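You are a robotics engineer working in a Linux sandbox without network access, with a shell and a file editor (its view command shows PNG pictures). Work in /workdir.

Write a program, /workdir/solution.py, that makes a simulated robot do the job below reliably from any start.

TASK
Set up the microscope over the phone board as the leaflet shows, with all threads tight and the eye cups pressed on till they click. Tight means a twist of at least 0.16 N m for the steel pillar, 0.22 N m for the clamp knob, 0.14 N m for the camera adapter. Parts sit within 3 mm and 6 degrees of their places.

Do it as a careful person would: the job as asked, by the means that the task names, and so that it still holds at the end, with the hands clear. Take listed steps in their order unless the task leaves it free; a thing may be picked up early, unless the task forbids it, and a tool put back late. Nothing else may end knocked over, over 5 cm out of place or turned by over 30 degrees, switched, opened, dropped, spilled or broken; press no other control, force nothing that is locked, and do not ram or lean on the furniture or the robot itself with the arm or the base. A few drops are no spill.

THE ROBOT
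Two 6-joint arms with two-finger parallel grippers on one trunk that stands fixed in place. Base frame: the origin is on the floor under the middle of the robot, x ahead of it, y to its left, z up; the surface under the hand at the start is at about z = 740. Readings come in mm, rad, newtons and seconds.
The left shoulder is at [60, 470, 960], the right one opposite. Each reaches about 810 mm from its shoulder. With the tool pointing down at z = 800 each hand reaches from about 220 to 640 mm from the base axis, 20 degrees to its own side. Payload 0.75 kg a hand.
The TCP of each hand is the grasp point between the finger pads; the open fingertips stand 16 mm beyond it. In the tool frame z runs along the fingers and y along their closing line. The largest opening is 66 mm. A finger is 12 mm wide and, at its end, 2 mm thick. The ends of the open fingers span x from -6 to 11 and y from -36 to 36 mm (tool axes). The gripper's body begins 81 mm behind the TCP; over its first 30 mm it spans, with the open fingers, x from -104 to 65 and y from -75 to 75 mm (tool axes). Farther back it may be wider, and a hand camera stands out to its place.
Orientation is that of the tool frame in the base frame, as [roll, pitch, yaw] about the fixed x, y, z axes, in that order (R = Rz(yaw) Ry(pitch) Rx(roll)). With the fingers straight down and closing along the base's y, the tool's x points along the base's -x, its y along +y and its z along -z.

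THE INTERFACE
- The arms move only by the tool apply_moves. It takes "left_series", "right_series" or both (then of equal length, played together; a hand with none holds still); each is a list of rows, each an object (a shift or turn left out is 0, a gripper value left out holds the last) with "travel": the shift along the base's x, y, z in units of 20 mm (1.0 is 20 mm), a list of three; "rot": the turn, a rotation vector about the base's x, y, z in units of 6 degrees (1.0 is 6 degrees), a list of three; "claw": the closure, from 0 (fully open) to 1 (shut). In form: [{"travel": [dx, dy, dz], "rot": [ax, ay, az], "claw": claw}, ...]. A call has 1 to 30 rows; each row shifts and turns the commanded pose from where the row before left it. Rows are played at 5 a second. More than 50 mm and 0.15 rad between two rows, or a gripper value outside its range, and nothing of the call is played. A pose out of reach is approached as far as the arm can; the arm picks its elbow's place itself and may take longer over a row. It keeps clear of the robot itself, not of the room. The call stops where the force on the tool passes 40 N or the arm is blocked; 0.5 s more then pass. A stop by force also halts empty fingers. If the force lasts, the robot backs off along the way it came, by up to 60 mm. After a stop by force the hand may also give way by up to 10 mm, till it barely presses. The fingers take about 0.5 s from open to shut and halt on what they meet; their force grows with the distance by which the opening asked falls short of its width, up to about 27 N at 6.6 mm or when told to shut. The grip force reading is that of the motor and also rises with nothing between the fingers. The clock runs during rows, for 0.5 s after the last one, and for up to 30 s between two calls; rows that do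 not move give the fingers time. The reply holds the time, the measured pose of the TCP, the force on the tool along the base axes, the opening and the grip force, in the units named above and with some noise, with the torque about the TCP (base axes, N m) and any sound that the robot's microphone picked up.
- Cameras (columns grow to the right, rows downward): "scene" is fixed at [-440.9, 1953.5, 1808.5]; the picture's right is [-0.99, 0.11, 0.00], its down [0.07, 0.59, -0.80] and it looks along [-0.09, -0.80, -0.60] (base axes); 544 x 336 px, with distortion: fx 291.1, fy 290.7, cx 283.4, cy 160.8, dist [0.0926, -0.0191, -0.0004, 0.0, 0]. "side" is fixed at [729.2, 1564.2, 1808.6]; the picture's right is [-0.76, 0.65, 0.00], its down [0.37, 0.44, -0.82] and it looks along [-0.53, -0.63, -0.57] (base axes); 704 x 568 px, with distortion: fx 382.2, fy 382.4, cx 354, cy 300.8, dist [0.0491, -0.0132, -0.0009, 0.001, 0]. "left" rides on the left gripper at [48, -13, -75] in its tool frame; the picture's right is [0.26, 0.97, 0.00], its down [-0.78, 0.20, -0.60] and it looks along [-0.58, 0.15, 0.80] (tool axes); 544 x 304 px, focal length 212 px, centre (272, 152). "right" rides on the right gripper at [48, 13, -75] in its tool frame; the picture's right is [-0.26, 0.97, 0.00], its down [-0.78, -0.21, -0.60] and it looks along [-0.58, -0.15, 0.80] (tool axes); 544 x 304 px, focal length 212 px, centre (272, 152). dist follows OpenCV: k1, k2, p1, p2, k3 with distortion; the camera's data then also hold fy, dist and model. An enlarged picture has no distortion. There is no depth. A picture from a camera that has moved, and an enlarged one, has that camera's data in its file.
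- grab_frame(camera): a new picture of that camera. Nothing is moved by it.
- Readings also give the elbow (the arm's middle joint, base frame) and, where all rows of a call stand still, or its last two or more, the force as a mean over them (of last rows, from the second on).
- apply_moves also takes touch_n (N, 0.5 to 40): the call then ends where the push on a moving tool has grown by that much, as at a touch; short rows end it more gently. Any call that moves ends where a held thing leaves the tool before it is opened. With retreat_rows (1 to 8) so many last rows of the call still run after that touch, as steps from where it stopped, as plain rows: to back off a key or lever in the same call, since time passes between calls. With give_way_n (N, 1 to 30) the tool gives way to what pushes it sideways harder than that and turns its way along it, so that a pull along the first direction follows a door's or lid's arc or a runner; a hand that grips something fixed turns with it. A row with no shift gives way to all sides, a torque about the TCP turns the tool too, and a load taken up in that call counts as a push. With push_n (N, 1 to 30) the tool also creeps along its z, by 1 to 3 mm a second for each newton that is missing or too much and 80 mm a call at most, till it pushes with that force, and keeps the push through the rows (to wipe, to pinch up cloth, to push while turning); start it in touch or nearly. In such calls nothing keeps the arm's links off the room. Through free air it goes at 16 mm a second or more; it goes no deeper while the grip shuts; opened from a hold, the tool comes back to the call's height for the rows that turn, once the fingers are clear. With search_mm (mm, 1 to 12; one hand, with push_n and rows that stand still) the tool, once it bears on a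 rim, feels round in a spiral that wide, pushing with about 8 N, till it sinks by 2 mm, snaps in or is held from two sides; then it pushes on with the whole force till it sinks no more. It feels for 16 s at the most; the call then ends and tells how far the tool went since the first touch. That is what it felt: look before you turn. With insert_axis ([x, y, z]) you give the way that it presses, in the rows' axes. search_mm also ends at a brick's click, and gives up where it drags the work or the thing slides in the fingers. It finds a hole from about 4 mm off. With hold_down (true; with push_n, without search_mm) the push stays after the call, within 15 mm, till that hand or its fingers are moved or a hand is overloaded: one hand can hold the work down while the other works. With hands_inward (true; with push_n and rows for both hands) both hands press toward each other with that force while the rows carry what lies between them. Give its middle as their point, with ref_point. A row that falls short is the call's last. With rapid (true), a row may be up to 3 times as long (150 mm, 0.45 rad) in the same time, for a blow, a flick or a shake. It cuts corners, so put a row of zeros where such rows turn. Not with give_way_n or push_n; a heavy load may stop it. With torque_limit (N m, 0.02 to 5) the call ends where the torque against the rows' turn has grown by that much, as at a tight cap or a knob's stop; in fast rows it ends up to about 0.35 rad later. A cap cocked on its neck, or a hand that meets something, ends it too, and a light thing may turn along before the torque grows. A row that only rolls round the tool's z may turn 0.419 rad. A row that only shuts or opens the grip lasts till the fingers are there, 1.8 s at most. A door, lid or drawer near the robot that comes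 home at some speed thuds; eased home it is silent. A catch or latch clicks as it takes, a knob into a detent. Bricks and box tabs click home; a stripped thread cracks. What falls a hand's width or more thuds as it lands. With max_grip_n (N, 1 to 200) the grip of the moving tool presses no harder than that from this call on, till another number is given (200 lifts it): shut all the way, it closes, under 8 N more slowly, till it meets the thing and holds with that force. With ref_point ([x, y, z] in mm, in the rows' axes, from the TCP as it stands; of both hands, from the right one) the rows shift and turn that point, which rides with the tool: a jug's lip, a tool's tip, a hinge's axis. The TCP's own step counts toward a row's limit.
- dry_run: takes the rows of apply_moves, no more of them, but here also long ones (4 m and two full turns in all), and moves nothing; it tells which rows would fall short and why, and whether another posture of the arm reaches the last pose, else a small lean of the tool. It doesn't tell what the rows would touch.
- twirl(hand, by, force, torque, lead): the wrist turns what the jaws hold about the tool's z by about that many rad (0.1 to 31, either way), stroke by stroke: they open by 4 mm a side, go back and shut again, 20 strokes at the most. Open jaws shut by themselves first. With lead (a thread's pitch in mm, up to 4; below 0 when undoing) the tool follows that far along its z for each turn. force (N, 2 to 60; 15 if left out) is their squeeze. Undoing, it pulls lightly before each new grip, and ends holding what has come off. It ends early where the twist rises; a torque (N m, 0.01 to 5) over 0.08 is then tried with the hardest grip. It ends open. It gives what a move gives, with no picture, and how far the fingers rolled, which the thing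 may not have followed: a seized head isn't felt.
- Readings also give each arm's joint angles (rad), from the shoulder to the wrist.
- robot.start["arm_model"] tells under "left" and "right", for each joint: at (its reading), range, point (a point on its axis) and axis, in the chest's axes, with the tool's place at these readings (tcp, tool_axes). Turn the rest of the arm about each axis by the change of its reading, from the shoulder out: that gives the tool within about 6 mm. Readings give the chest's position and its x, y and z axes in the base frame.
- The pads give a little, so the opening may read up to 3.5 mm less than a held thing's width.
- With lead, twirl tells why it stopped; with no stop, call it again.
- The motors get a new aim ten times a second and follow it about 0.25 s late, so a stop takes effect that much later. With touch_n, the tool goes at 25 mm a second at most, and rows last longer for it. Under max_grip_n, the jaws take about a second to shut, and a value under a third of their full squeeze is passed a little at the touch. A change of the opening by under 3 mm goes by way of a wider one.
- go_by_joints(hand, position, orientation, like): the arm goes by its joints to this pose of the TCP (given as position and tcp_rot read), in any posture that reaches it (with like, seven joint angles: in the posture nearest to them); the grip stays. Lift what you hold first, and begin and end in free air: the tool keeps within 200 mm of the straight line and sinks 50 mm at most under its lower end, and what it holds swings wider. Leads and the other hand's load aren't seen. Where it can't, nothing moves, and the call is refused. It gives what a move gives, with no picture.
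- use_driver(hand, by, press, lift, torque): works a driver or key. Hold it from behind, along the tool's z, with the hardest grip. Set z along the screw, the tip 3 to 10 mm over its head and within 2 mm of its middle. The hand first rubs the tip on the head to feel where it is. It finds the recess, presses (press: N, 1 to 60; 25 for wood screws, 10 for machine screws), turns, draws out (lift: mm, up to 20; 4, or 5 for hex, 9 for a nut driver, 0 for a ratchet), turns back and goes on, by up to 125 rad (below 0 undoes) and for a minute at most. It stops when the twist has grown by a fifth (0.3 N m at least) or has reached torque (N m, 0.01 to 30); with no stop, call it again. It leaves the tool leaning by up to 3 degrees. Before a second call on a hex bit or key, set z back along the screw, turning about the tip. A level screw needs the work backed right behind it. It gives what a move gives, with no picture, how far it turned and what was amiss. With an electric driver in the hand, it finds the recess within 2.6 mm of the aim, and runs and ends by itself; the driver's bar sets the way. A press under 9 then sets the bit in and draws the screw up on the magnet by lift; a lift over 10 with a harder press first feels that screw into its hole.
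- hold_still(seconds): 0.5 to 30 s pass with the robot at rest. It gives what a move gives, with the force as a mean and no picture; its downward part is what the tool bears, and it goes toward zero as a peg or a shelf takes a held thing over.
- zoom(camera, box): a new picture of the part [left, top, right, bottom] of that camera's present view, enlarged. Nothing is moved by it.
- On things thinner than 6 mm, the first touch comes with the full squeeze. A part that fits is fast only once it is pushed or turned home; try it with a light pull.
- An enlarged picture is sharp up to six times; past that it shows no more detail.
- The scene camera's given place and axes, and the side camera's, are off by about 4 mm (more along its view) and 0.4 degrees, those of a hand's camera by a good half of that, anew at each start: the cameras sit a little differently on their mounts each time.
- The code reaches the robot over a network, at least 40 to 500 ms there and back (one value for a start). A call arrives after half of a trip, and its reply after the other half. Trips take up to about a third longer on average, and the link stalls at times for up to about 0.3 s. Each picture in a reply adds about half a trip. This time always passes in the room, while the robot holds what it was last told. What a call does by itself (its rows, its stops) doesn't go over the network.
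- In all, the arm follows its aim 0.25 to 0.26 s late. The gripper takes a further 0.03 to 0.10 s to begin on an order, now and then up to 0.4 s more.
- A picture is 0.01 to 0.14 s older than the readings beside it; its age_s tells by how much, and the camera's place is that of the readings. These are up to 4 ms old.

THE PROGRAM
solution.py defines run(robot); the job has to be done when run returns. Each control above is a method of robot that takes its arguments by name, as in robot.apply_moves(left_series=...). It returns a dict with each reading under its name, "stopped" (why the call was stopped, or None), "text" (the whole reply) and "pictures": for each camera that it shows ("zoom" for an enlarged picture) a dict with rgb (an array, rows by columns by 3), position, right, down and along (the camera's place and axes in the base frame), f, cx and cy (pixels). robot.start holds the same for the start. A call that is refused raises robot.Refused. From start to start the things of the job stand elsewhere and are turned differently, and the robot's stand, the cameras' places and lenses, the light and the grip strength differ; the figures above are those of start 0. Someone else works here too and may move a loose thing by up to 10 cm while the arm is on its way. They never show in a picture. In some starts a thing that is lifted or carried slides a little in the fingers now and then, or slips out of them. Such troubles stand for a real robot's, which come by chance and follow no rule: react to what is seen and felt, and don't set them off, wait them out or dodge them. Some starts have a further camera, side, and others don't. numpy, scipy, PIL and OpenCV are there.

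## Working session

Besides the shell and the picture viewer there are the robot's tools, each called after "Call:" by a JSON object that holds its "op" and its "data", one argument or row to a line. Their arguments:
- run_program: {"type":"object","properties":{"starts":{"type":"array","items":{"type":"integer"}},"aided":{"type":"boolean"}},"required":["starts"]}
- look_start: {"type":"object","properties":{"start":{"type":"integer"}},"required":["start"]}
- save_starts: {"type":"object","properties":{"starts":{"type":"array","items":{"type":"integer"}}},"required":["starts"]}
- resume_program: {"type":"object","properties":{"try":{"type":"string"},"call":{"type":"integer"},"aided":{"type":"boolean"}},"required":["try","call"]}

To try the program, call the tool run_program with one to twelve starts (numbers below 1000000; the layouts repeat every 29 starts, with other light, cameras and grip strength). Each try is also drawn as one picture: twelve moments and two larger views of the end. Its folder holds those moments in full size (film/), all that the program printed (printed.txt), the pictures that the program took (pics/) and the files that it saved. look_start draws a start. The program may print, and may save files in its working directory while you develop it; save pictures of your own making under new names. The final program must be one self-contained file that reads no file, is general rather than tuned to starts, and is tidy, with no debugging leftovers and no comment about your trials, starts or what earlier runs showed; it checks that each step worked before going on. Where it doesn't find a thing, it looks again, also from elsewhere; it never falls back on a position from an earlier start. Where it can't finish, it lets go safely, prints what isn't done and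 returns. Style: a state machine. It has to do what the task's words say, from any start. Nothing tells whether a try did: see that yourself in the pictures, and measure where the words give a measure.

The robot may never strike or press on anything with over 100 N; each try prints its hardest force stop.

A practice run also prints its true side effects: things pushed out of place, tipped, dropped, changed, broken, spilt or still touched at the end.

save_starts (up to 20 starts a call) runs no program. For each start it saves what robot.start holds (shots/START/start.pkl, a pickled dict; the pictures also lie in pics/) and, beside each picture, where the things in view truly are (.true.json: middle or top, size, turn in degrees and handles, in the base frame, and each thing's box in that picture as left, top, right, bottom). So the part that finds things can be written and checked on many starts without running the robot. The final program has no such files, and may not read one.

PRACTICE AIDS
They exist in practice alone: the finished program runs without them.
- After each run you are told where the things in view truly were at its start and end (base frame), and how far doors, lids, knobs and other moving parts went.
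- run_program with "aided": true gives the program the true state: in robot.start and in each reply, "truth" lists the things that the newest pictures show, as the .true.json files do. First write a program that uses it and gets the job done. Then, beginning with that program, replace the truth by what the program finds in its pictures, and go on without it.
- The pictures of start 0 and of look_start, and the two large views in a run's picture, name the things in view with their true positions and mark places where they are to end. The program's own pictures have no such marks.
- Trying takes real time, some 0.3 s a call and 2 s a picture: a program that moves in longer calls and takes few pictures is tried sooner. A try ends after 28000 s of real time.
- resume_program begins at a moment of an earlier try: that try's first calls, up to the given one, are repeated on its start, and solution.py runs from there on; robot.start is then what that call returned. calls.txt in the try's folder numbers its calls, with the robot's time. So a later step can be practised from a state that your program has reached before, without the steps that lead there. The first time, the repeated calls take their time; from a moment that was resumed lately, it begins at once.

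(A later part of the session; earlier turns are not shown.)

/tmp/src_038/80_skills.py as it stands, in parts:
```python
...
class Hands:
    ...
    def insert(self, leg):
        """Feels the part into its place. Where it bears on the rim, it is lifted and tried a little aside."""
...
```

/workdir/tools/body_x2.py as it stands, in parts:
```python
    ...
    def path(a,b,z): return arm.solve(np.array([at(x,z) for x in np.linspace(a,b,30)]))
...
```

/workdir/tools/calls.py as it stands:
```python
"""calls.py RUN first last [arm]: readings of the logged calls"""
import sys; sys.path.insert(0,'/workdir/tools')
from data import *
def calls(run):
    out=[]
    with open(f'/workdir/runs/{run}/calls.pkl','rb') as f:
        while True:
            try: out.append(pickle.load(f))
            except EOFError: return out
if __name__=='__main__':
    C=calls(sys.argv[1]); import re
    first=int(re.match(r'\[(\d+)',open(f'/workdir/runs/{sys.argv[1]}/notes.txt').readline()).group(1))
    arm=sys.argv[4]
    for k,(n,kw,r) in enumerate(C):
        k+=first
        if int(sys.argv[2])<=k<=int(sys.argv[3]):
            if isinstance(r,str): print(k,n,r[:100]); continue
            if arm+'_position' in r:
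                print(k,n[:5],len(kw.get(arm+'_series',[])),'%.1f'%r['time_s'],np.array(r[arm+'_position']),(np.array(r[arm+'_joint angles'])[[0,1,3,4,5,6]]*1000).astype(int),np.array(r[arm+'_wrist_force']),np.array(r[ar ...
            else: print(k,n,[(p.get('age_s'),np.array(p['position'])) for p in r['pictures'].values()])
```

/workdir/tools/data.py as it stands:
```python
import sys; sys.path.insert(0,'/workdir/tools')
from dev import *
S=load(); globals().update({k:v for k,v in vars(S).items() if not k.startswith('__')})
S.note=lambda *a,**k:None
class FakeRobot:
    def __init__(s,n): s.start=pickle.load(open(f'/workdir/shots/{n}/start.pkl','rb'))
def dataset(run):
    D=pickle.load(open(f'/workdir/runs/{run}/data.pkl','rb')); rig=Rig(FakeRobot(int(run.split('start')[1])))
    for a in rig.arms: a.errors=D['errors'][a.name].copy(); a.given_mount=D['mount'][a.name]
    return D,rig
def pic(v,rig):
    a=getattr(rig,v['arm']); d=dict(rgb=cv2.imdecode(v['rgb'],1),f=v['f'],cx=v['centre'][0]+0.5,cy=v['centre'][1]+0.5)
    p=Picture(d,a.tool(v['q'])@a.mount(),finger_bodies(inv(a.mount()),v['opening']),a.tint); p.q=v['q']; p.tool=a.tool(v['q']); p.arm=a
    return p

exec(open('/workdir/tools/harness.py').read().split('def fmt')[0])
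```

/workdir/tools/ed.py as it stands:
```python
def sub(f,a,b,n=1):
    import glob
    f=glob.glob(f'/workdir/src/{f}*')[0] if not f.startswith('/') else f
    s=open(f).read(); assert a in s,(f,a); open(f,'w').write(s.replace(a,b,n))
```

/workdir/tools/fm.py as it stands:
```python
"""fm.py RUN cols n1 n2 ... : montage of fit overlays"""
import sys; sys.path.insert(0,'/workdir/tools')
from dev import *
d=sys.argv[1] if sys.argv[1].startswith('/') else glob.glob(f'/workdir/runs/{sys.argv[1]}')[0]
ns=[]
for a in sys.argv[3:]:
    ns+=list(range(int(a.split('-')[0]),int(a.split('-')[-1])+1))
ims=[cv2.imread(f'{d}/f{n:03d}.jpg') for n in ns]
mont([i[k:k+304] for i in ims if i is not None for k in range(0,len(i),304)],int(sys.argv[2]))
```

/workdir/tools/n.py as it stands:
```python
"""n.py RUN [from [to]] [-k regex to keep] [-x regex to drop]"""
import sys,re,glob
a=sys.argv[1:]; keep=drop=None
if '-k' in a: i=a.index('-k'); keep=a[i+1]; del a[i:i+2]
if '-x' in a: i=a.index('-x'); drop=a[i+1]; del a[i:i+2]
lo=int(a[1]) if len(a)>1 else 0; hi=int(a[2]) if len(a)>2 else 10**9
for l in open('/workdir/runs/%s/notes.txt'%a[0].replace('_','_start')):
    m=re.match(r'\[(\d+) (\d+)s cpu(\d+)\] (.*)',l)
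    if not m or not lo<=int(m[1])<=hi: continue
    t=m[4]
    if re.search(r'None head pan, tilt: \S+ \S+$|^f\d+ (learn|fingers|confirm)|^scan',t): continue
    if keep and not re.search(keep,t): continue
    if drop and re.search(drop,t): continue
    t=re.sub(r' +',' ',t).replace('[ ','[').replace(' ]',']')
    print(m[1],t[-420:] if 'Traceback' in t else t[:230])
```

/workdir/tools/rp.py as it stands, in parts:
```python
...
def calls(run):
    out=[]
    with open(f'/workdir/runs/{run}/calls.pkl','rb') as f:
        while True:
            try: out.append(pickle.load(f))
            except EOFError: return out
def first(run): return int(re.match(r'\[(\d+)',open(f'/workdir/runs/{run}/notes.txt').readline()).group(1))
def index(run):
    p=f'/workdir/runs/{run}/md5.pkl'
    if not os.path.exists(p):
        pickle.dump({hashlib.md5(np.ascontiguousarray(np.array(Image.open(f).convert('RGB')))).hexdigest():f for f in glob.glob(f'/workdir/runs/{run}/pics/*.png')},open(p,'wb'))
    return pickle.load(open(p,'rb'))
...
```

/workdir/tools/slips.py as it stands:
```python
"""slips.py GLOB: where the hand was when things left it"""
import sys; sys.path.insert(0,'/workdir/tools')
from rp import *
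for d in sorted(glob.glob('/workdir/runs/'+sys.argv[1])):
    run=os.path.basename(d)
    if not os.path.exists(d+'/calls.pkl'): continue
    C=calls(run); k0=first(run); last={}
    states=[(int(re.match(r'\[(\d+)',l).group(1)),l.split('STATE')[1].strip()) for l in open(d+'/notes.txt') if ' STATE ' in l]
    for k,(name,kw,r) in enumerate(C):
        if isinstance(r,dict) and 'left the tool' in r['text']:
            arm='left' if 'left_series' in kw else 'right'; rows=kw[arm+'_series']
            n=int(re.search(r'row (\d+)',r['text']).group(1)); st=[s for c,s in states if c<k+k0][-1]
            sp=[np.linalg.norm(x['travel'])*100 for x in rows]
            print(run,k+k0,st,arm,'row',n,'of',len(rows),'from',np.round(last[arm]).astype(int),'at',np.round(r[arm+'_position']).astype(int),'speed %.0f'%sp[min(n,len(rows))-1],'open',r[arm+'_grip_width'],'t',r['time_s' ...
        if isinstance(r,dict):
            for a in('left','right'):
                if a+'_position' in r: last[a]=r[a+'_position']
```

```bash
cd /workdir && for s in 9 19 14 16 12 8 2 10; do echo == $s; python3 tools/n.py 038_$s -k 'TROUBLE|found|haul' | cut -c1-130; done
```

```text
== 9
98 found leaflet [639.6 -110.81 741.63] 48934.46 0.88
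98 found microscope head [436.83 -299.03 740.58] 9008.53 0.77
98 found focus arm [312.13 23.24 740.42] 3918.64 0.85
98 found steel pillar [626.34 179.22 739.5] 3402.52 0.85
98 found lamp holder [517.48 -430.81 740.59] 6277.85 0.75
98 found stage mat [433.34 327.11 739.99] 4951.89 0.83
98 found clamp knob [491.3 181.21 740.04] 2675.83 0.90
98 found blue camera [335.76 -264.2 740.07] 2262.08 0.87
98 found eyepiece [245.52 -284.88 741.11] 1882.14 0.83
98 found eye cup [281.72 -179.98 740.24] 1533.36 0.84
98 found eyepiece [341.57 -411.23 740.3] 1275.45 0.79
98 found spot lamp [673.63 -415.72 746.39] 852.16 0.66
98 found red collar [424.94 174.66 739.77] 709.21 0.89
98 found spot lamp [578. -520.53 745.22] 636.04 0.71
98 found camera adapter [405.56 -432.18 740.] 634.67 0.85
98 found eye cup [354.59 -510.01 739.81] 544.92 0.70
98 found brass washer [215.29 23.9 739.88] 139.06 0.58
98 found phone board [292.7 269.53 752.27] 838.74 0.81
175 TROUBLE hover the left arm was stopped: stopped in row 21 (left hand): the held thing left the tool; the commanded pose is now
255 TROUBLE seek the phone board was not found again
338 found phone board [278.65 250.72 739.97] 140.86 0.54
338 TROUBLE plan no way was found to bring the phone board to its place
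338 TROUBLE plan no way was found to bring the phone board to its place
338 TROUBLE plan no way was found to bring the phone board to its place
375 TROUBLE take something is in the left hand's way
389 found phone board [299.79 271.55 740.02] 97.46 0.44
393 TROUBLE take the phone board is not where it was
407 found phone board [280.59 255.11 740.04] 112.35 0.57
411 TROUBLE take the phone board is not where it was
== 19
103 found leaflet [724.52 -120.59 740.13] 25671.78 0.69
103 found microscope head [471.29 -270.31 740.9] 9749.51 0.74
103 found focus arm [644.1 128.63 739.67] 6311.49 0.86
103 found steel pillar [569.53 410.4 739.86] 2138.20 0.73
103 found stage mat [444.69 176.56 739.22] 5112.09 0.83
103 found lamp holder [563.57 -383.75 740.04] 4300.09 0.74
103 found phone board [328.38 303.78 752.14] 3009.97 0.86
103 found red collar [329.45 61.58 740.13] 2850.96 0.94
103 found blue camera [389.09 -391.77 741.08] 2579.75 0.91
103 found clamp knob [364.35 173.9 740.17] 2190.87 0.89
103 found eyepiece [359.98 -94.83 739.95] 2041.66 0.80
103 found eyepiece [396.85 -322.53 739.58] 1806.52 0.81
103 found eye cup [411.43 54.72 739.71] 1744.53 0.89
103 found spot lamp [487.88 -469.13 746.97] 1356.54 0.77
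103 found brass washer [324.68 -217.93 739.81] 1251.71 0.89
103 found spot lamp [620.39 -386.26 745.31] 840.42 0.59
103 found camera adapter [298.57 -430.85 740.29] 699.86 0.80
103 found eye cup [325.14 -296.33 739.96] 637.61 0.81
294 TROUBLE hover the spot lamp slipped out
393 found spot lamp [743.66 511.57 746.53] 110.39 0.54
393 TROUBLE plan no way was found to bring the spot lamp to its place
393 TROUBLE plan no way was found to bring the spot lamp to its place
393 TROUBLE plan no way was found to bring the spot lamp to its place
393 TROUBLE plan no way was found to bring the spot lamp to its place
393 TROUBLE plan no way was found to bring the spot lamp to its place
393 TROUBLE plan no way was found to bring the spot lamp to its place
393 TROUBLE plan no way was found to bring the spot lamp to its place
== 14
104 found leaflet [622.03 -233.64 741.22] 202216.19 0.97
104 found focus arm [516.57 290.88 740.65] 7252.18 0.90
104 found microscope head [543.73 -612.12 740.83] 3042.26 0.72
104 found steel pillar [516.59 -6.13 739.57] 1335.08 0.75
104 found stage mat [274.76 -95.4 739.8] 6620.18 0.87
104 found lamp holder [518.94 -476.44 739.93] 5962.07 0.82
104 found blue camera [299.44 -384.46 739.75] 4266.94 0.92
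104 found eye cup [291.23 -283.23 740.3] 2349.84 0.86
104 found clamp knob [491.04 105.93 740.07] 2088.54 0.95
104 found spot lamp [426.53 -354.44 743.41] 1873.10 0.81
104 found spot lamp [225.61 -541. 744.43] 1197.73 0.77
104 found eye cup [592.67 -498.19 738.78] 1147.76 0.85
104 found eyepiece [525.7 -377.13 739.83] 1076.08 0.74
104 found brass washer [571.36 123.32 739.94] 1058.72 0.91
104 found eyepiece [396.91 -435.43 739.66] 1009.07 0.71
104 found red collar [368.22 95.29 739.93] 740.64 0.91
104 found camera adapter [475.13 -316.85 739.83] 514.06 0.81
104 found phone board [274.81 177.7 752.66] 1233.03 0.93
385 TROUBLE put the spot lamp does not go in
516 TROUBLE put the spot lamp does not go in
871 TROUBLE check the focus arm is not where it was
957 TROUBLE seek the focus arm was not found again
1044 TROUBLE seek the focus arm was not found again
1124 found focus arm [569.85 488.22 785.6] 234.87 0.46
1127 TROUBLE take the focus arm is not where it was
1132 found focus arm [552.52 404.74 757.37] 743.15 0.43
1132 TROUBLE plan no way was found to bring the focus arm to its place
1132 TROUBLE plan no way was found to bring the focus arm to its place
1132 TROUBLE plan no way was found to bring the focus arm to its place
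1132 TROUBLE plan no way was found to bring the focus arm to its place
== 16
106 found leaflet [671.72 -48.33 741.55] 70840.85 0.94
106 found focus arm [472.46 287.07 740.16] 9530.87 0.86
106 found microscope head [556.57 -227.12 740.54] 8248.87 0.72
106 found steel pillar [294.29 140.97 740.03] 2223.36 0.78
106 found lamp holder [518.38 -408.97 740.43] 6195.48 0.76
106 found stage mat [275.12 44.85 739.74] 5987.19 0.83
106 found clamp knob [368.03 74.35 740.03] 2370.36 0.82
106 found phone board [281.38 257.04 751.81] 2474.02 0.93
106 found spot lamp [348.77 -283.7 747.1] 1861.61 0.79
106 found eye cup [417.95 -216.25 740.85] 1829.09 0.86
106 found eye cup [627.84 -327.5 740.93] 1821.84 0.83
106 found eyepiece [622.81 -244.55 739.84] 1280.17 0.76
106 found blue camera [430.6 -518.99 739.95] 1208.68 0.89
106 found eyepiece [274.09 -126.27 739.86] 1201.59 0.82
106 found red collar [690.19 230.16 739.68] 1130.99 0.91
106 found brass washer [280.61 -29.34 739.91] 923.37 0.88
106 found spot lamp [572.38 -405.7 743.27] 905.05 0.57
106 found camera adapter [314.79 -213.5 740.07] 449.50 0.78
452 TROUBLE hover the right arm was stopped: stopped in row 15 (right hand): the held thing left the tool; the commanded pose is n
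545 TROUBLE seek the focus arm was not found again
634 TROUBLE seek the focus arm was not found again
724 found focus arm [290.63 243.62 767.82] 871.30 0.51
724 TROUBLE plan no way was found to bring the focus arm to its place
724 TROUBLE plan no way was found to bring the focus arm to its place
724 TROUBLE plan no way was found to bring the focus arm to its place
724 TROUBLE plan no way was found to bring the focus arm to its place
724 TROUBLE plan no way was found to bring the focus arm to its place
== 12
101 found leaflet [732.32 33.83 740.07] 29596.57 0.89
101 found focus arm [447.21 239.37 740.14] 8449.93 0.85
101 found microscope head [550.98 -260.89 741.42] 5315.84 0.71
101 found steel pillar [629.2 80.12 739.95] 1806.13 0.80
101 found stage mat [357.29 154.38 739.8] 6477.11 0.89
101 found lamp holder [578.43 -379.29 740.39] 5365.36 0.78
101 found clamp knob [629.11 151.43 740.34] 3543.19 0.92
101 found red collar [574.38 331.18 739.87] 2887.87 0.96
101 found blue camera [391.8 -488.84 739.94] 2609.06 0.95
101 found spot lamp [481.71 -323.43 744.86] 2003.16 0.82
101 found eyepiece [376.62 -350.56 740.13] 1732.74 0.83
101 found eye cup [350.02 -103.1 740.11] 1097.04 0.81
101 found brass washer [457. 71.13 739.7] 1004.72 0.86
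101 found eye cup [373.41 -158.9 739.97] 915.00 0.83
101 found camera adapter [420.26 -267.6 740.08] 838.46 0.85
101 found eyepiece [378.89 22.24 739.67] 806.02 0.80
101 found phone board [318.84 289.16 751.97] 2136.33 0.87
101 found spot lamp [275.46 -423.85 746.33] 955.09 0.81
165 TROUBLE take the fingers did not close on the part
179 found phone board [332.92 -47.96 739.91] 1883.09 0.83
217 TROUBLE hover the right arm was stopped: stopped in row 14 (right hand): the held thing left the tool; the commanded pose is n
227 found spot lamp [714.34 -253.32 744.66] 296.40 0.73
327 TROUBLE take the steel pillar slipped out
342 found steel pillar [630.49 79.37 740.29] 1919.58 0.76
609 TROUBLE hover the left arm was stopped: stopped in row 1 (left hand): the held thing left the tool; the commanded pose is now 
622 found focus arm [442.84 239.03 739.95] 5910.07 0.90
== 8
104 found leaflet [683.49 -117.29 740.14] 49932.27 0.82
104 found microscope head [563.83 -307.29 741.27] 13350.05 0.77
104 found focus arm [529.59 270.36 740.19] 9465.37 0.87
104 found steel pillar [583.19 13.87 739.51] 868.88 0.72
104 found lamp holder [514.39 -431.72 740.1] 7750.03 0.78
104 found stage mat [283.69 -177.63 739.73] 5719.30 0.87
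104 found spot lamp [435.46 -420.05 743.93] 1687.63 0.79
104 found blue camera [502.64 -591.06 740.62] 1712.87 0.93
104 found eyepiece [300.92 -366.63 739.67] 1359.31 0.81
104 found brass washer [255.13 148.94 740.01] 1342.63 0.89
104 found red collar [285.22 45.62 740.1] 1190.76 0.91
104 found spot lamp [373.23 -307.32 744.61] 895.75 0.67
104 found clamp knob [365.44 136.87 739.8] 890.62 0.90
104 found eye cup [288.37 -41.74 739.95] 628.86 0.83
104 found eye cup [236.38 -438.36 739.99] 625.54 0.80
104 found eyepiece [616.42 -57.08 739.71] 594.20 0.82
104 found camera adapter [408.72 -245.4 739.87] 543.48 0.79
104 found phone board [319.46 246.59 752.01] 1206.28 0.79
577 TROUBLE take something is in the right hand's way
589 found brass washer [256.64 149.05 739.76] 656.37 0.87
597 TROUBLE take the right arm was stopped: None
608 found brass washer [255.02 148.23 739.97] 670.70 0.86
631 TROUBLE take something is in the right hand's way
643 found brass washer [255.41 148.48 739.83] 304.19 0.81
665 TROUBLE take something is in the right hand's way
682 found brass washer [256.49 148.87 739.52] 1275.77 0.88
960 TROUBLE hover the right arm was stopped: stopped in row 9 (right hand): the held thing left the tool; the commanded pose is no
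978 found microscope head [553.39 -313.79 742.01] 12669.57 0.72
== 2
95 found leaflet [702.92 -104.52 740.12] 25282.67 0.94
95 found focus arm [563.03 180.98 740.71] 7533.07 0.84
95 found microscope head [623.39 -257.88 740.71] 5965.13 0.72
95 found steel pillar [409.54 65.63 740.08] 1705.58 0.80
95 found lamp holder [571.44 -383.4 740.46] 6145.78 0.76
95 found stage mat [416.67 346.44 739.76] 6115.24 0.82
95 found blue camera [365.14 -345.42 740.87] 3035.33 0.89
95 found spot lamp [645.86 -482.4 745.88] 2566.71 0.77
95 found spot lamp [285.11 -282.42 747.26] 2310.85 0.82
95 found clamp knob [637.48 376.82 739.95] 1479.99 0.89
95 found eye cup [418.24 -222.49 740.12] 1217.35 0.81
95 found eyepiece [308.67 -74.81 740.48] 1132.94 0.83
95 found eyepiece [418.9 -434.83 740.59] 1068.65 0.79
95 found brass washer [484.87 -287.09 739.97] 886.75 0.87
95 found red collar [584.1 65.69 739.91] 905.32 0.92
95 found eye cup [698.24 -394.96 740.36] 726.51 0.73
95 found camera adapter [467.22 -494.73 740.19] 713.55 0.85
95 found phone board [380.12 184.24 752.19] 608.04 0.81
973 TROUBLE screw the fingers did not close on the part
== 10
107 found leaflet [671.94 -70.47 740.84] 30656.60 0.74
107 found microscope head [379.63 -294.17 740.12] 8300.35 0.81
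107 found focus arm [461.3 239.15 740.97] 6265.98 0.82
107 found steel pillar [320.45 85.1 739.17] 4575.40 0.75
107 found stage mat [269.99 168.64 740.42] 9655.53 0.84
107 found lamp holder [516.26 -380.17 741.01] 4838.10 0.72
107 found blue camera [238.99 -195.84 739.98] 2396.39 0.92
107 found spot lamp [350.83 -107.85 745.98] 1665.21 0.78
107 found red collar [366.34 414.56 740.93] 1588.02 0.93
107 found clamp knob [518.75 411.72 740.25] 1477.99 0.68
107 found spot lamp [539.19 -542.53 743.01] 1338.26 0.84
107 found eye cup [651.88 -320.3 739.81] 1240.55 0.82
107 found eyepiece [540.34 -243.87 739.37] 1021.57 0.79
107 found eyepiece [242.29 -366.04 739.72] 963.54 0.85
107 found brass washer [615.78 -63.41 740.09] 873.64 0.88
107 found camera adapter [248.88 -60.5 740.75] 704.44 0.88
107 found eye cup [314.69 -420.21 739.92] 377.62 0.83
107 found phone board [293.38 300.59 752.51] 763.49 0.79
268 TROUBLE hover the spot lamp sits badly in the hand
```

```bash
cd /workdir && python3 - <<'EOF'
import sys; sys.path.insert(0,'tools')
from ed import sub
sub('/workdir/tools/slips.py',"if isinstance(r,dict) and 'left the tool' in r['text']:","if isinstance(r,dict) and 'left the tool' in r['text'] and name!='apply_moves': print(run,k+k0,name,r['text'][:150].replace('\\n',' '))\n        elif isinstance(r,dict) and 'left the tool' in r['text']:")
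EOF
tools/py tools/slips.py '038*'; python3 tools/n.py 038_14 850 875 -x 'STATE|scan|sights' | cut -c1-170;  python3 tools/n.py 038_19 284 296 -x 'STATE|scan|sights' | cut -c1-170; python3 tools/n.py 038_12 315 328 -x 'STATE|scan|sights' | cut -c1-170
```

```text
038_start12 217 hover spot lamp right row 14 of 30 from [ 460 -346  789] at [ 546 -301  898] speed 72 open 0.0 t 431.9 ['heard: thud']
038_start12 609 hover focus arm left row 1 of 15 from [462 237 810] at [462 236 810] speed 64 open 0.1 t 1155.3 []
038_start16 452 hover focus arm right row 15 of 17 from [258 120 800] at [387 -24 881] speed 122 open 0.0 t 801.8 []
038_start19 293 go_by_joints time_s: 543.3 left_position: [298.0, 431.6, 1080.2] left_tcp_rot: [3.138, -0.002, -3.135] left_wrist_force: [-0.5, 0.3, 0.3] left_moment: [0.0, 0.0, 0
038_start3 206 hover phone board right row 15 of 15 from [295  80 787] at [527 -72 825] speed 60 open 0.0 t 368.1 []
038_start8 960 hover microscope head right row 9 of 30 from [ 554 -303  876] at [ 552 -329 1033] speed 52 open 0.0 t 1812.7 []
038_start9 175 hover phone board left row 21 of 29 from [295 266 792] at [358 -12 866] speed 71 open 0.1 t 323.5 []
854 try 6 [-0.38 1.4] [-9.71 17.56 43.43]
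855  feed 0.00 [-10.16 17.01 39.71] [0.54 0.24 1.74] [-6.1 3.3 2.7] 31.50
856  feed 3.50 [-10.16 17.01 39.71] [0.54 0.24 1.74] [-4.8 3.6 4.6] 31.50
857  feed 7.00 [-10.16 17.01 39.61] [0.54 0.24 1.74] [-1.1 8. 10.9] 31.50
858  feed 10.50 [-11.49 17.22 38.66] [0.56 0.54 1.6] [-3. 6. 11.4] 31.90
859  feed 3.50 [-5.29 7.16 37.85] [0.23 0.04 0.66] [0.5 4. 9.1] 31.70
860  feed 3.50 [-2.65 2.99 37.46] [-0.12 0.04 0.4] [-1.3 0. 5.5] 31.70
861  feed 7.00 [-5.9 2.77 34.2] [-0.2 0.9 0.19] [-3.5 0.9 7.3] 31.60
862  feed 3.50 [-3.75 1.28 31.97] [-0.63 0.56 0.12] [-1.9 3.1 9.6] 31.80
863  feed 3.50 [-5.15 1.09 24.38] [-0.23 0.19 0.06] [-6.7 -1. 15.9] 31.70
864  feed 3.50 [-7.86 3.68 -0.26] [-0.72 1.28 0.45] [-2.1 1.7 -1.4] 31.70
865  feed 3.50 [-5.87 -1.65 -10.38] [-0.73 1.45 -0.54] [-1.2 1. -1.7] 31.70
866  feed 3.50 [-4.21 -2.48 -12.76] [-0.76 1.51 -0.6] [1.5 2.9 -0.9] 31.70
867  feed 3.50 [-3.57 -3.03 -15.38] [-1.01 1.47 -0.45] [2. 3.1 -3.3] 31.70
868  feed 3.50 [-3.82 -4.38 -16.25] [-1.36 1.73 -0.53] [1.7 2.8 -2.1] 31.70
871 f186 stand focus arm 0.18 0.34 of 163 arm [-0.04 -0.73 -0.19 -0.01 0.07 -0.21] play [0.34 0.03 -1.25 0.8 0.89 -1.77] swivel [-1.77]
871 TROUBLE check the focus arm is not where it was
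875 f187 stand base 0.65 0.41 of 136 arm [0.15 -0.08 -0.51 0. -0.04 -0.01] play [-0.1 -0.51 -0.03 0. -0.01 -0.14] swivel [7.85]
875 f188 stand base 0.65 0.41 of 135 arm [0.18 -0.03 -0.51 -0.01 -0.05 -0.01] play [-0. 0.01 -0.03 -0. -0.01 -0.01] swivel [0.11]
284 crept 0.16 [0.77 -1.96 1.74] 2.88 [-8.4 0. 4.4]
286 crept 0.16 [0.27 -0.67 0.77] 1.25 [-8.6 0.2 2.4]
288 close 12.30 13.80 24.10
289 lifted lag [-0.52 6.34 -1.56 2.11 8.75 0.87] [8.7 -0.8 -1.4]
290 f087 hand spot lamp 1 0 0.80 [-0.08 1.26 0.76 -0.74 -0.53 -0.08] open 12.30
293 REPLY go_by_joints stopped (right hand): the held thing left the tool; the commanded pose is now the measured one stopped (right hand): the held thing left the tool; 
294 TROUBLE hover the spot lamp slipped out
319 f089 table steel pillar 0.79 [0.99 0.71 1.31 0.07 0.04 -0.]
325 close 27.20 28 32.20
326 lifted lag [-0.13 9.38 12.29 -3.25 7.37 2.58] [5. -5. -6.6]
327 TROUBLE take the steel pillar slipped out
```

```bash
cd /workdir && python3 tools/n.py 038_14 755 854 -x 'STATE|scan|sights|feed' | cut -c1-170 | head -50
```

```text
755 f175 table focus arm 0.80 [0.29 -0.41 -1.22 0.21 0.21 0.04]
761 close 31.60 32 32.20
762 lifted lag [-0.69 -5.21 0.54 4.02 -1.16 -4.43] [0.6 0.6 -5.7]
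763 f176 hand focus arm 1 0 0.77 [-0.39 0.33 -0.02 0.47 -0.22 0.8] open 31.60
766 f177 hand focus arm 1 0 0.73 [-0.07 0.1 -0. 0.06 -0.01 0.03] open 31.60
766 f178 stand steel pillar 0.46 0.57 of 24 arm [-0.46 -0.87 -0.6 -0.1 0.05 0.] play [0. -0.02 -0.02 0. -0.01 -0.] swivel []
769 f179 hand focus arm 1 0 0.79 [-0.03 -0.08 -0.14 -0.08 0.13 -0.08] open 31.60
776 try 0 [0. 0.] [-12.72 17.47 40.04]
782 f180 hand focus arm 1 0 0.77 [0.09 -0.07 0.02 -0.07 -0.17 -0.05] open 31.60
789 try 1 [-0. 0.] [-11.63 18.24 39.9]
795 f181 hand focus arm 1 0 0.79 [0.14 -0.03 0.09 -0.07 -0.28 -0.01] open 31.60
802 try 2 [0.06 -0.65] [-12.25 18.18 40.3]
808 f182 hand focus arm 1 0 0.80 [0.06 0.01 0.04 -0.01 -0.15 0.03] open 31.60
815 try 3 [0.56 0.73] [-11.04 18.13 42.35]
821 f183 hand focus arm 1 0 0.79 [0.58 -0.05 0.32 -0.09 -1.11 0.01] open 31.50
828 try 4 [-1.11 -0.2] [-11.99 17.05 40.57]
834 f184 hand focus arm 1 0 0.80 [0.04 -0.04 -0.01 -0.02 -0.09 -0.04] open 31.50
841 try 5 [1.1 -0.7] [-13.4 17.7 40.02]
847 f185 hand focus arm 1 0 0.80 [0.19 -0.04 0.13 -0.09 -0.41 -0.02] open 31.50
854 try 6 [-0.38 1.4] [-9.71 17.56 43.43]
```

```bash
cd /workdir && python3 tools/n.py 038_14 735 782 -k 'plan|sights|feed|STATE' | cut -c1-170 | head -30; python3 tools/calls.py 038_start14 764 778 right | cut -c1-200; python3 tools/fm.py 038_start14 3 176 177 178 179 180 186
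```

```text
742 STATE hover focus arm
742 sights [0 0 0 0 0 0 0 0 0]
745 STATE put focus arm
747 STATE release focus arm
750 STATE plan focus arm
750 plan focus arm right tilt 22 hold 5 total 0.43 pick 0.07 put 0.26 stop 0 [541.49 -159.3 878.3]
750 STATE take focus arm
763 STATE hover focus arm
763 sights [0. 0. 9.53 0. 0. 23.87 7.17 36.13 0.]
769 STATE put focus arm
777  feed 0.00 [-12.03 17.74 39.64] [0.61 0.34 1.77] [-4. 5.5 7.8] 31.60
778  feed 3.50 [-12.05 17.77 39.77] [0.67 0.23 1.77] [-6.5 2.4 6.3] 31.60
779  feed 7.00 [-12.13 17.79 39.66] [0.66 0.34 1.78] [-4.6 4. 8.7] 31.60
764 apply 26 1337.0 [ 488.7 -231.9  989.2] [ 618  271 1503 -312 1094  628] [ 4.7  3.7 -2.9] [ 0.01 -0.1   0.06] 31.6 33.4 
765 go_by 0 1338.1 [ 488.7 -232.8  989. ] [ 618  271 1504 -314 1096  630] [ 5.3  2.3 -2.6] [ 0.02 -0.1   0.05] 31.6 32.7 
766 zoom [(0.042, array([ 414.8, -220.5, 1038.7]))]
767 apply 8 1341.5 [ 514.5 -149.   968.7] [ 714  546 1126 -298 1229  667] [-11.8  -1.7  -4.7] [ 0.05  0.29 -0.09] 31.6 32.8 
768 go_by 0 1342.6 [ 515.9 -147.3  969.1] [ 716  548 1126 -298 1220  667] [-7.7  0.8 -2.3] [ 0.04  0.29 -0.04] 31.6 32.7 
769 zoom [(0.024, array([ 442.8, -137.3, 1020. ]))]
770 apply 2 1344.6 [ 516.7 -146.1  962.3] [ 716  546 1152 -304 1182  677] [-1.6  4.4  0.8] [0.06 0.08 0.  ] 31.6 33.1 
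771 apply 1 1345.7 [ 516.6 -145.7  961.4] [ 717  546 1157 -309 1176  677] [-0.5  8.5 -2.5] [0.17 0.09 0.03] 31.6 33.2 
772 apply 1 1346.8 [ 516.6 -145.7  961.3] [ 717  543 1164 -311 1168  682] [0.2 9.6 0. ] [0.12 0.22 0.02] 31.6 32.7 
773 apply 1 1347.9 [ 516.6 -145.7  961.3] [ 719  543 1166 -311 1168  682] [-3.7  5.4 -3.2] [0.09 0.28 0.07] 31.6 33.2 
774 apply 1 1349.1 [ 516.8 -145.4  960.2] [ 717  543 1168 -312 1161  684] [-5.3  4.4  1.7] [0.11 0.22 0.01] 31.6 32.8 
775 apply 1 1350.1 [ 516.8 -145.4  959.5] [ 719  546 1166 -312 1164  681] [-7.6  2.4 -2.8] [0.2  0.03 0.07] 31.6 32.9 
776 apply 1 1351.2 [ 516.5 -145.6  959.6] [ 719  546 1162 -312 1169  681] [ 0.7  8.8 -3. ] [0.11 0.2  0.04] 31.6 32.6 
777 apply 5 1353.1 [ 516.9 -145.4  959.1] [ 719  545 1171 -316 1157  686] [-4.   5.5  7.8] [-0.13  0.18 -0.1 ] 31.6 32.5 
778 apply 1 1354.2 [ 516.8 -145.4  959.2] [ 719  543 1173 -318 1157  686] [-6.5  2.4  6.3] [ 0.06 -0.04  0.02] 31.6 33.1 
```

View /tmp/m.png

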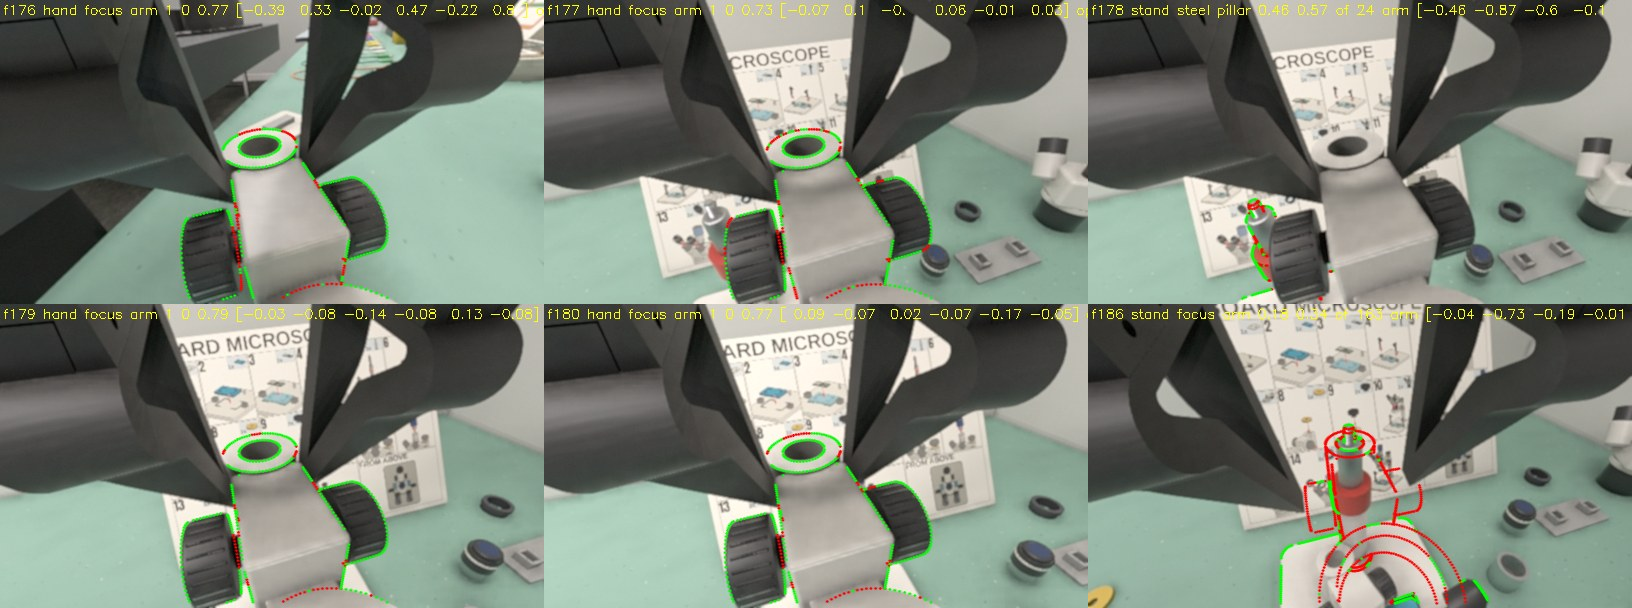

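```bash
cd /workdir && python3 tools/n.py 038_14 215 262 -x 'STATE|scan|crept' | cut -c1-160 | head -32; python3 tools/n.py 038_14 262 600 -k 'try 1?[05] |TROUBLE|plan |CHECK' | cut -c1-130
```

```text
217 f079 stand spot lamp 0.65 0.82 of 50 arm [-0.15 0.39 0.33 0.16 0.03 -0.01] play [-0.18 -0.4 0.47 0.65 0.25 0.54] swivel []
217 CHECK spot lamp [-0.18 -0.4 0.47 0.65 0.25 0.54] [([448.0, -99.0, 798.0], -178.0, 0, [758.0, 839.0])]
217 plan spot lamp right tilt 50 hold 129 total 1.19 pick 0.36 put 0.32 stop 0 [450.49 -94.33 758.7]
221 f080 stand spot lamp 0.83 0.81 of 88 arm [-0.43 0.55 0.35 0.13 -0.2 0.04] play [-0.79 -0.04 -0.73 -0.4 -1.25 1.23] swivel []
226 close 12.90 13.80 33.30
227 lifted lag [1.56 -1.1 -0.46 -4.81 -2.88 1.] [-0.1 -0.2 -2.6]
228 f081 hand spot lamp 1 0 0.80 [0.51 0.16 0.71 -0.11 0.72 -0.02] open 12.90
228 sights [56.29 86.66 54.45 74.78 90.51 42.24 86. 8.86 71.13]
231 f082 hand spot lamp 1 0 0.75 [0.47 0.02 -0.28 0.03 0.17 0.08] open 12.90
231 f083 stand base 0.92 0.92 of 79 arm [-0.57 -0.01 0.26 -0.13 0.04 -0.05] play [-0.02 0.01 0.01 -0.03 0. -0.] swivel []
236 try 0 [0. 0.] [-0.63 -0.46 18.01]
237  feed 0.00 [0.05 0.69 13.84] [0.01 0.18 -0.2] [-0.7 0.5 -0.1] 12.90
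238  feed 0.00 [-0.52 0.16 13.13] [-0.15 0.11 -0.2] [-2.2 -1.8 0.1] 12.90
239  feed 3.50 [0.05 0.15 10.78] [0.19 0.06 0.08] [1.8 2.6 2.3] 12.90
240  feed 3.50 [0.16 0.23 8.45] [0.06 0.02 0.04] [2.3 1.8 2.8] 12.90
241  feed 3.50 [-0.2 0.05 0.19] [0.11 0.11 -0.21] [1. 2. 6.7] 12.90
242  feed 3.50 [-0.05 0.06 0.18] [-0.01 0.07 -0.36] [0.9 0.8 7.1] 12.90
245 f084 stand spot lamp 0.75 0.86 of 79 arm [-0.31 0.09 0.02 0.07 -0.06 -0.02] play [-0.68 -0.33 -0.16 -0.23 -0.88 -0.04] swivel []
245 CHECK spot lamp [-0.68 -0.33 -0.16 -0.23 -0.88 -0.04] [([453.0, -104.0, 798.0], -90.0, 0, [758.0, 839.0])]
245 plan spot lamp right tilt 60 hold 71 total 5.77 pick 3.00 put 2.03 stop 0 [451.5 -226.14 758.7]
248 f085 table spot lamp 0.84 [-0.4 1.18 2.65 -0.6 -0.47 -0.67]
253 close 12.60 13.80 33.10
254 lifted lag [0.89 1.38 -1.86 -2.81 5.49 -4.01] [1.2 -0.6 -3.3]
255 f086 hand spot lamp 1 0 0.85 [-0.96 -0.05 1.04 0.06 1.01 -0.13] open 12.60
255 sights [73.68 77.24 47.21 86.41 82.68 31.98 94.31 0. 0.]
258 f087 hand spot lamp 1 0 0.71 [-0.26 -0.7 -0.07 -1.29 0.41 -0.32] open 12.60
258 f088 stand base 0.84 0.83 of 94 arm [0.02 -0.88 0.6 -0.1 0.16 0.23] play [0.02 -0.03 0.05 -0.03 0.05 0.] swivel []
263 try 0 [0. 0.] [0.46 0.14 16.26]
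312 try 5 [1.1 -0.7] [0.8 -0.31 17.31]
367 try 10 [0.83 -1.77] [0.77 -0.04 17.15]
385 TROUBLE put the spot lamp does not go in
395 try 0 [0. 0.] [-0.27 -0.26 16.86]
442 try 5 [1.1 -0.7] [0.97 -0.67 17.8]
495 try 10 [0.83 -1.77] [-0.76 -0.5 17.27]
516 TROUBLE put the spot lamp does not go in
528 STATE plan spot lamp
528 plan spot lamp right tilt -50 hold 49 total 4.71 pick 2.08 put 1.51 stop 0 [451.4 -226.57 758.7]
549 try 0 [0. 0.] [-0.03 -0.41 16.91]
559 CHECK spot lamp [-0.48 -0.69 0.22 -0.6 0.56 -0.76] [([453.0, -104.0, 798.0], -90.0, 0, [758.0, 839.0])]
559 STATE plan spot lamp
559 plan steel pillar right tilt 33 hold 0 total 0.57 pick 0.08 put 0.26 stop 0 [540.95 -159.79 758.]
581 try 0 [0. 0.] [0.02 -1.21 16.69]
```

```bash
cd /workdir && python3 tools/n.py 038_14 262 300 -x 'STATE|scan|crept' | cut -c1-150 | head -24; python3 tools/fm.py 038_start14 3 86 87 88 89 90 91
```

```text
263 try 0 [0. 0.] [0.46 0.14 16.26]
264  feed 0.00 [1.72 -0.29 15.94] [-0.34 0.07 0.34] [-2. -0.4 5.6] 12.60
265  feed 3.50 [1.55 -0.42 15.73] [-0.27 0.03 0.21] [-1.3 1.3 9.] 12.60
266  feed 7.00 [-1.75 -2.38 13.86] [-0.12 0.05 -0.08] [3.6 2.1 7.1] 12.60
267  feed 3.50 [-0.34 -1.19 13.4] [-0.18 -0.11 0.04] [4. 1.5 5.6] 12.60
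268  feed 7.00 [-0.41 -1.23 13.1] [-0.12 -0.15 -0.03] [2.8 0.6 9.3] 12.60
271 f089 hand spot lamp 1 0 0.73 [-0.06 -0.75 0.02 -0.68 -0.01 -0.4] open 12.60
271 f090 stand base 0.86 0.85 of 91 arm [-0.1 -0.19 0.51 -0.06 0.09 0.24] play [0.01 -0.01 0.04 -0.02 0.03 0.] swivel []
274 try 1 [-0. 0.] [-0.8 0.88 17.02]
275  feed 0.00 [-0.46 -1.23 15.89] [-0.5 -0.19 -0.26] [-0.3 -0.7 4.9] 12.60
276  feed 3.50 [-0.16 -1.37 15.71] [-0.46 -0.11 0.11] [1.3 1. 7.9] 12.60
277  feed 7.00 [-0.2 -1.27 15.71] [-0.47 -0.05 0.12] [3.4 -0.4 11.] 12.60
280 f091 hand spot lamp 1 0 0.72 [-0.06 -0.47 0.02 -0.37 0.05 -0.23] open 12.60
280 f092 stand base 0.86 0.86 of 97 arm [-0.02 -0.18 0.52 -0.07 0.09 0.12] play [0.01 -0.01 0.04 -0.03 0.03 0.] swivel []
283 try 2 [0.06 -0.65] [-0.28 -0.42 16.75]
284  feed 0.00 [-1.4 -1.44 15.24] [-0.27 0.03 -0.02] [-0.8 -1.8 4.3] 12.60
285  feed 3.50 [-1.59 -1.37 15.02] [-0.25 -0.04 -0.38] [2.9 0.6 5.] 12.60
286  feed 7.00 [-1.91 -1.56 14.73] [-0.26 -0.04 -0.39] [6.2 0.8 6.] 12.60
289 f093 hand spot lamp 1 0 0.74 [-0.06 -0.42 -0.01 -0.35 0.05 -0.21] open 12.60
289 f094 stand base 0.85 0.85 of 94 arm [0.08 -0.28 0.39 -0.04 0.12 0.07] play [0.01 -0.01 0.03 -0.02 0.04 0.] swivel []
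292 try 3 [0.56 0.73] [0.24 0.52 17.54]
293  feed 0.00 [-0.43 -0.75 16.16] [-0.53 0.08 -0.05] [-2.3 -1.8 6.6] 12.60
294  feed 3.50 [-0.44 -0.81 16.02] [-0.41 0.12 -0.26] [-1.3 -1.3 8.8] 12.60
295  feed 7.00 [-0.51 -0.89 16.02] [-0.4 0.06 -0.33] [-1.1 -0.9 12.1] 12.60
```

View /tmp/m.png

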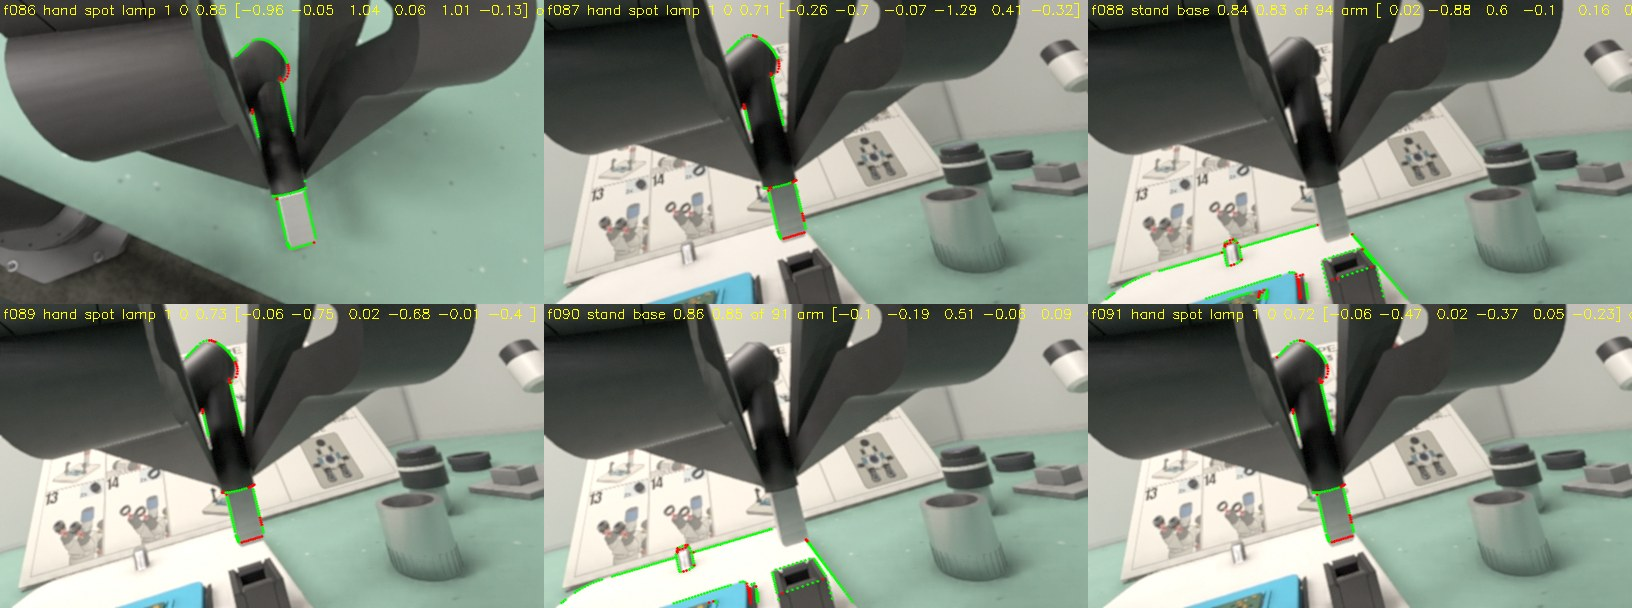

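```bash
cd /workdir && cat tools/xlib.py | head -30; cat > /tmp/t4.py <<'EOF'
import sys; sys.path.insert(0,'/workdir/tools')
from rp import *
for run,c,name in (('036_start12',160,'phone board'),('037_start3',1081,'camera adapter'),('037_start7',224,'spot lamp'),('038_start12',217,'spot lamp'),('038_start16',452,'focus arm'),('038_start19',293,'spot lamp'),('038_start3',206,'phone board'),('038_start8',960,'microscope head'),('038_start9',175,'phone board'),('038_start14',871,'focus arm')):
    C=calls(run); k0=first(run); seen=[]
    for k in range(c-k0+1,min(c-k0+25,len(C))):
        r=C[k][2]
        if isinstance(r,dict):
            for t in r.get('truth',[]):
                if t['name']==name:
                    s={a:b for a,b in t.items() if a not in('name','box','boxes')}
                    key=str(np.round(t['centre']))
                    if key not in seen: seen.append(key); print(run,k+k0,name,str(s)[:330])
EOF
tools/py /tmp/t4.py
```

```text
def resumed(robot):
    job=restore()
    for a in job.rig.arms:
        if a.name+'_position' in robot.start: a.read(robot.start)
    return job
def side_look(job,point,tag,dist=130,el=12,arm=None,r=25):
    arm=job.rig.left; sc=job.scene
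    if getattr(job,'watching',None)!=tag:
        Q=np.vstack([sc.viewpoints(arm,point,dist,dist+120,OPEN,88*DEG,0*DEG,15) for _ in range(6)])
        o=job.rig.right; mid,rad=o.balls(o.q[None],o.opening); 
        def ok(q):
            m,r=arm.balls(q[None],OPEN); return (np.linalg.norm(m[0][:,None]-mid[0],axis=2)-r[:,None]-rad).min()>50
        Q=[q for q in Q if ok(q)]
        q=min(Q,key=lambda q:abs(arm.camera(q)[2,2]+np.sin(el*DEG))*500+norm(arm.camera(q)[:3,3]-point))
        arm.parked=False; arm.travel(sc.route(arm,q,OPEN),opening=OPEN); job.watching=tag
    return arm.snap(point+np.array(list(itertools.product((-r,r),repeat=3))))
D6=np.r_[1,1,1,57.3,57.3,57.3]
def truth(name): return [(t['centre'],t['yaw'],t['tilt'],t['foot_top_z']) for t in Dev.robot.truth if t['name']==name]
036_start12 161 phone board {'centre': [490.0, -54.0, 770.0], 'size': [58.0, 26.0, 5.0], 'yaw': -88.0, 'tilt': 0, 'foot_top_z': [767.0, 772.0]}
036_start12 178 phone board {'centre': [491.0, -53.0, 770.0], 'size': [58.0, 26.0, 5.0], 'yaw': -88.0, 'tilt': 0, 'foot_top_z': [767.0, 772.0]}
036_start12 179 phone board {'centre': [489.0, -56.0, 797.0], 'size': [58.0, 26.0, 5.0], 'yaw': -87.0, 'tilt': 0, 'foot_top_z': [794.0, 799.0]}
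036_start12 181 phone board {'centre': [504.0, -68.0, 787.0], 'size': [58.0, 26.0, 5.0], 'yaw': -90.0, 'tilt': 0, 'foot_top_z': [785.0, 790.0]}
036_start12 182 phone board {'centre': [505.0, -67.0, 787.0], 'size': [58.0, 26.0, 5.0], 'yaw': -90.0, 'tilt': 1, 'foot_top_z': [784.0, 789.0]}
036_start12 184 phone board {'centre': [503.0, -67.0, 777.0], 'size': [58.0, 26.0, 5.0], 'yaw': -90.0, 'tilt': 0, 'foot_top_z': [775.0, 780.0]}
037_start3 1082 camera adapter {'centre': [476.0, -202.0, 754.0], 'size': [30.0, 29.0, 34.0], 'yaw': -73.0, 'tilt': 90, 'foot_top_z': [734.0, 775.0]}
037_start7 225 spot lamp {'centre': [405.0, -213.0, 748.0], 'size': [31.0, 20.0, 81.0], 'yaw': 5.0, 'tilt': 87, 'foot_top_z': [735.0, 761.0]}
037_start7 225 spot lamp {'centre': [320.0, -393.0, 748.0], 'size': [31.0, 20.0, 81.0], 'yaw': 97.0, 'tilt': 87, 'foot_top_z': [735.0, 761.0]}
037_start7 245 spot lamp {'centre': [320.0, -394.0, 748.0], 'size': [31.0, 20.0, 81.0], 'yaw': 98.0, 'tilt': 87, 'foot_top_z': [735.0, 761.0]}
037_start7 246 spot lamp {'centre': [320.0, -394.0, 773.0], 'size': [31.0, 20.0, 81.0], 'yaw': 98.0, 'tilt': 87, 'foot_top_z': [760.0, 786.0]}
037_start7 248 spot lamp {'centre': [497.0, -131.0, 827.0], 'size': [31.0, 20.0, 81.0], 'yaw': -176.0, 'tilt': 1, 'foot_top_z': [786.0, 868.0]}
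038_start12 218 spot lamp {'centre': [685.0, -290.0, 748.0], 'size': [31.0, 20.0, 81.0], 'yaw': -37.0, 'tilt': 87, 'foot_top_z': [735.0, 761.0]}
038_start12 223 spot lamp {'centre': [290.0, -456.0, 748.0], 'size': [31.0, 20.0, 81.0], 'yaw': 29.0, 'tilt': 87, 'foot_top_z': [735.0, 761.0]}
038_start12 236 spot lamp {'centre': [683.0, -290.0, 748.0], 'size': [31.0, 20.0, 81.0], 'yaw': -38.0, 'tilt': 87, 'foot_top_z': [735.0, 761.0]}
038_start12 238 spot lamp {'centre': [684.0, -290.0, 748.0], 'size': [31.0, 20.0, 81.0], 'yaw': -39.0, 'tilt': 87, 'foot_top_z': [735.0, 761.0]}
038_start12 239 spot lamp {'centre': [684.0, -291.0, 749.0], 'size': [31.0, 20.0, 81.0], 'yaw': -36.0, 'tilt': 87, 'foot_top_z': [735.0, 762.0]}
038_start12 240 spot lamp {'centre': [684.0, -291.0, 774.0], 'size': [31.0, 20.0, 81.0], 'yaw': -36.0, 'tilt': 87, 'foot_top_z': [761.0, 787.0]}
038_start16 453 focus arm {'centre': [256.0, 279.0, 767.0], 'size': [70.0, 140.0, 40.0], 'yaw': 131.0, 'tilt': 16, 'foot_top_z': [734.0, 799.0]}
038_start19 294 spot lamp {'centre': [563.0, -109.0, 767.0], 'size': [31.0, 20.0, 81.0], 'yaw': 20.0, 'tilt': 77, 'foot_top_z': [743.0, 791.0]}
038_start19 294 spot lamp {'centre': [503.0, -4.0, 798.0], 'size': [31.0, 20.0, 81.0], 'yaw': -90.0, 'tilt': 0, 'foot_top_z': [758.0, 839.0]}
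038_start3 207 phone board {'centre': [505.0, -80.0, 768.0], 'size': [58.0, 26.0, 5.0], 'yaw': -93.0, 'tilt': 179, 'foot_top_z': [766.0, 771.0]}
038_start8 961 microscope head {'centre': [568.0, -315.0, 804.0], 'size': [94.0, 84.0, 128.0], 'yaw': 80.0, 'tilt': 0, 'foot_top_z': [740.0, 868.0]}
038_start9 176 phone board {'centre': [388.0, -58.0, 760.0], 'size': [58.0, 26.0, 5.0], 'yaw': 20.0, 'tilt': 177, 'foot_top_z': [756.0, 764.0]}
038_start14 872 focus arm {'centre': [470.0, -158.0, 790.0], 'size': [70.0, 140.0, 40.0], 'yaw': -72.0, 'tilt': 10, 'foot_top_z': [756.0, 823.0]}
```

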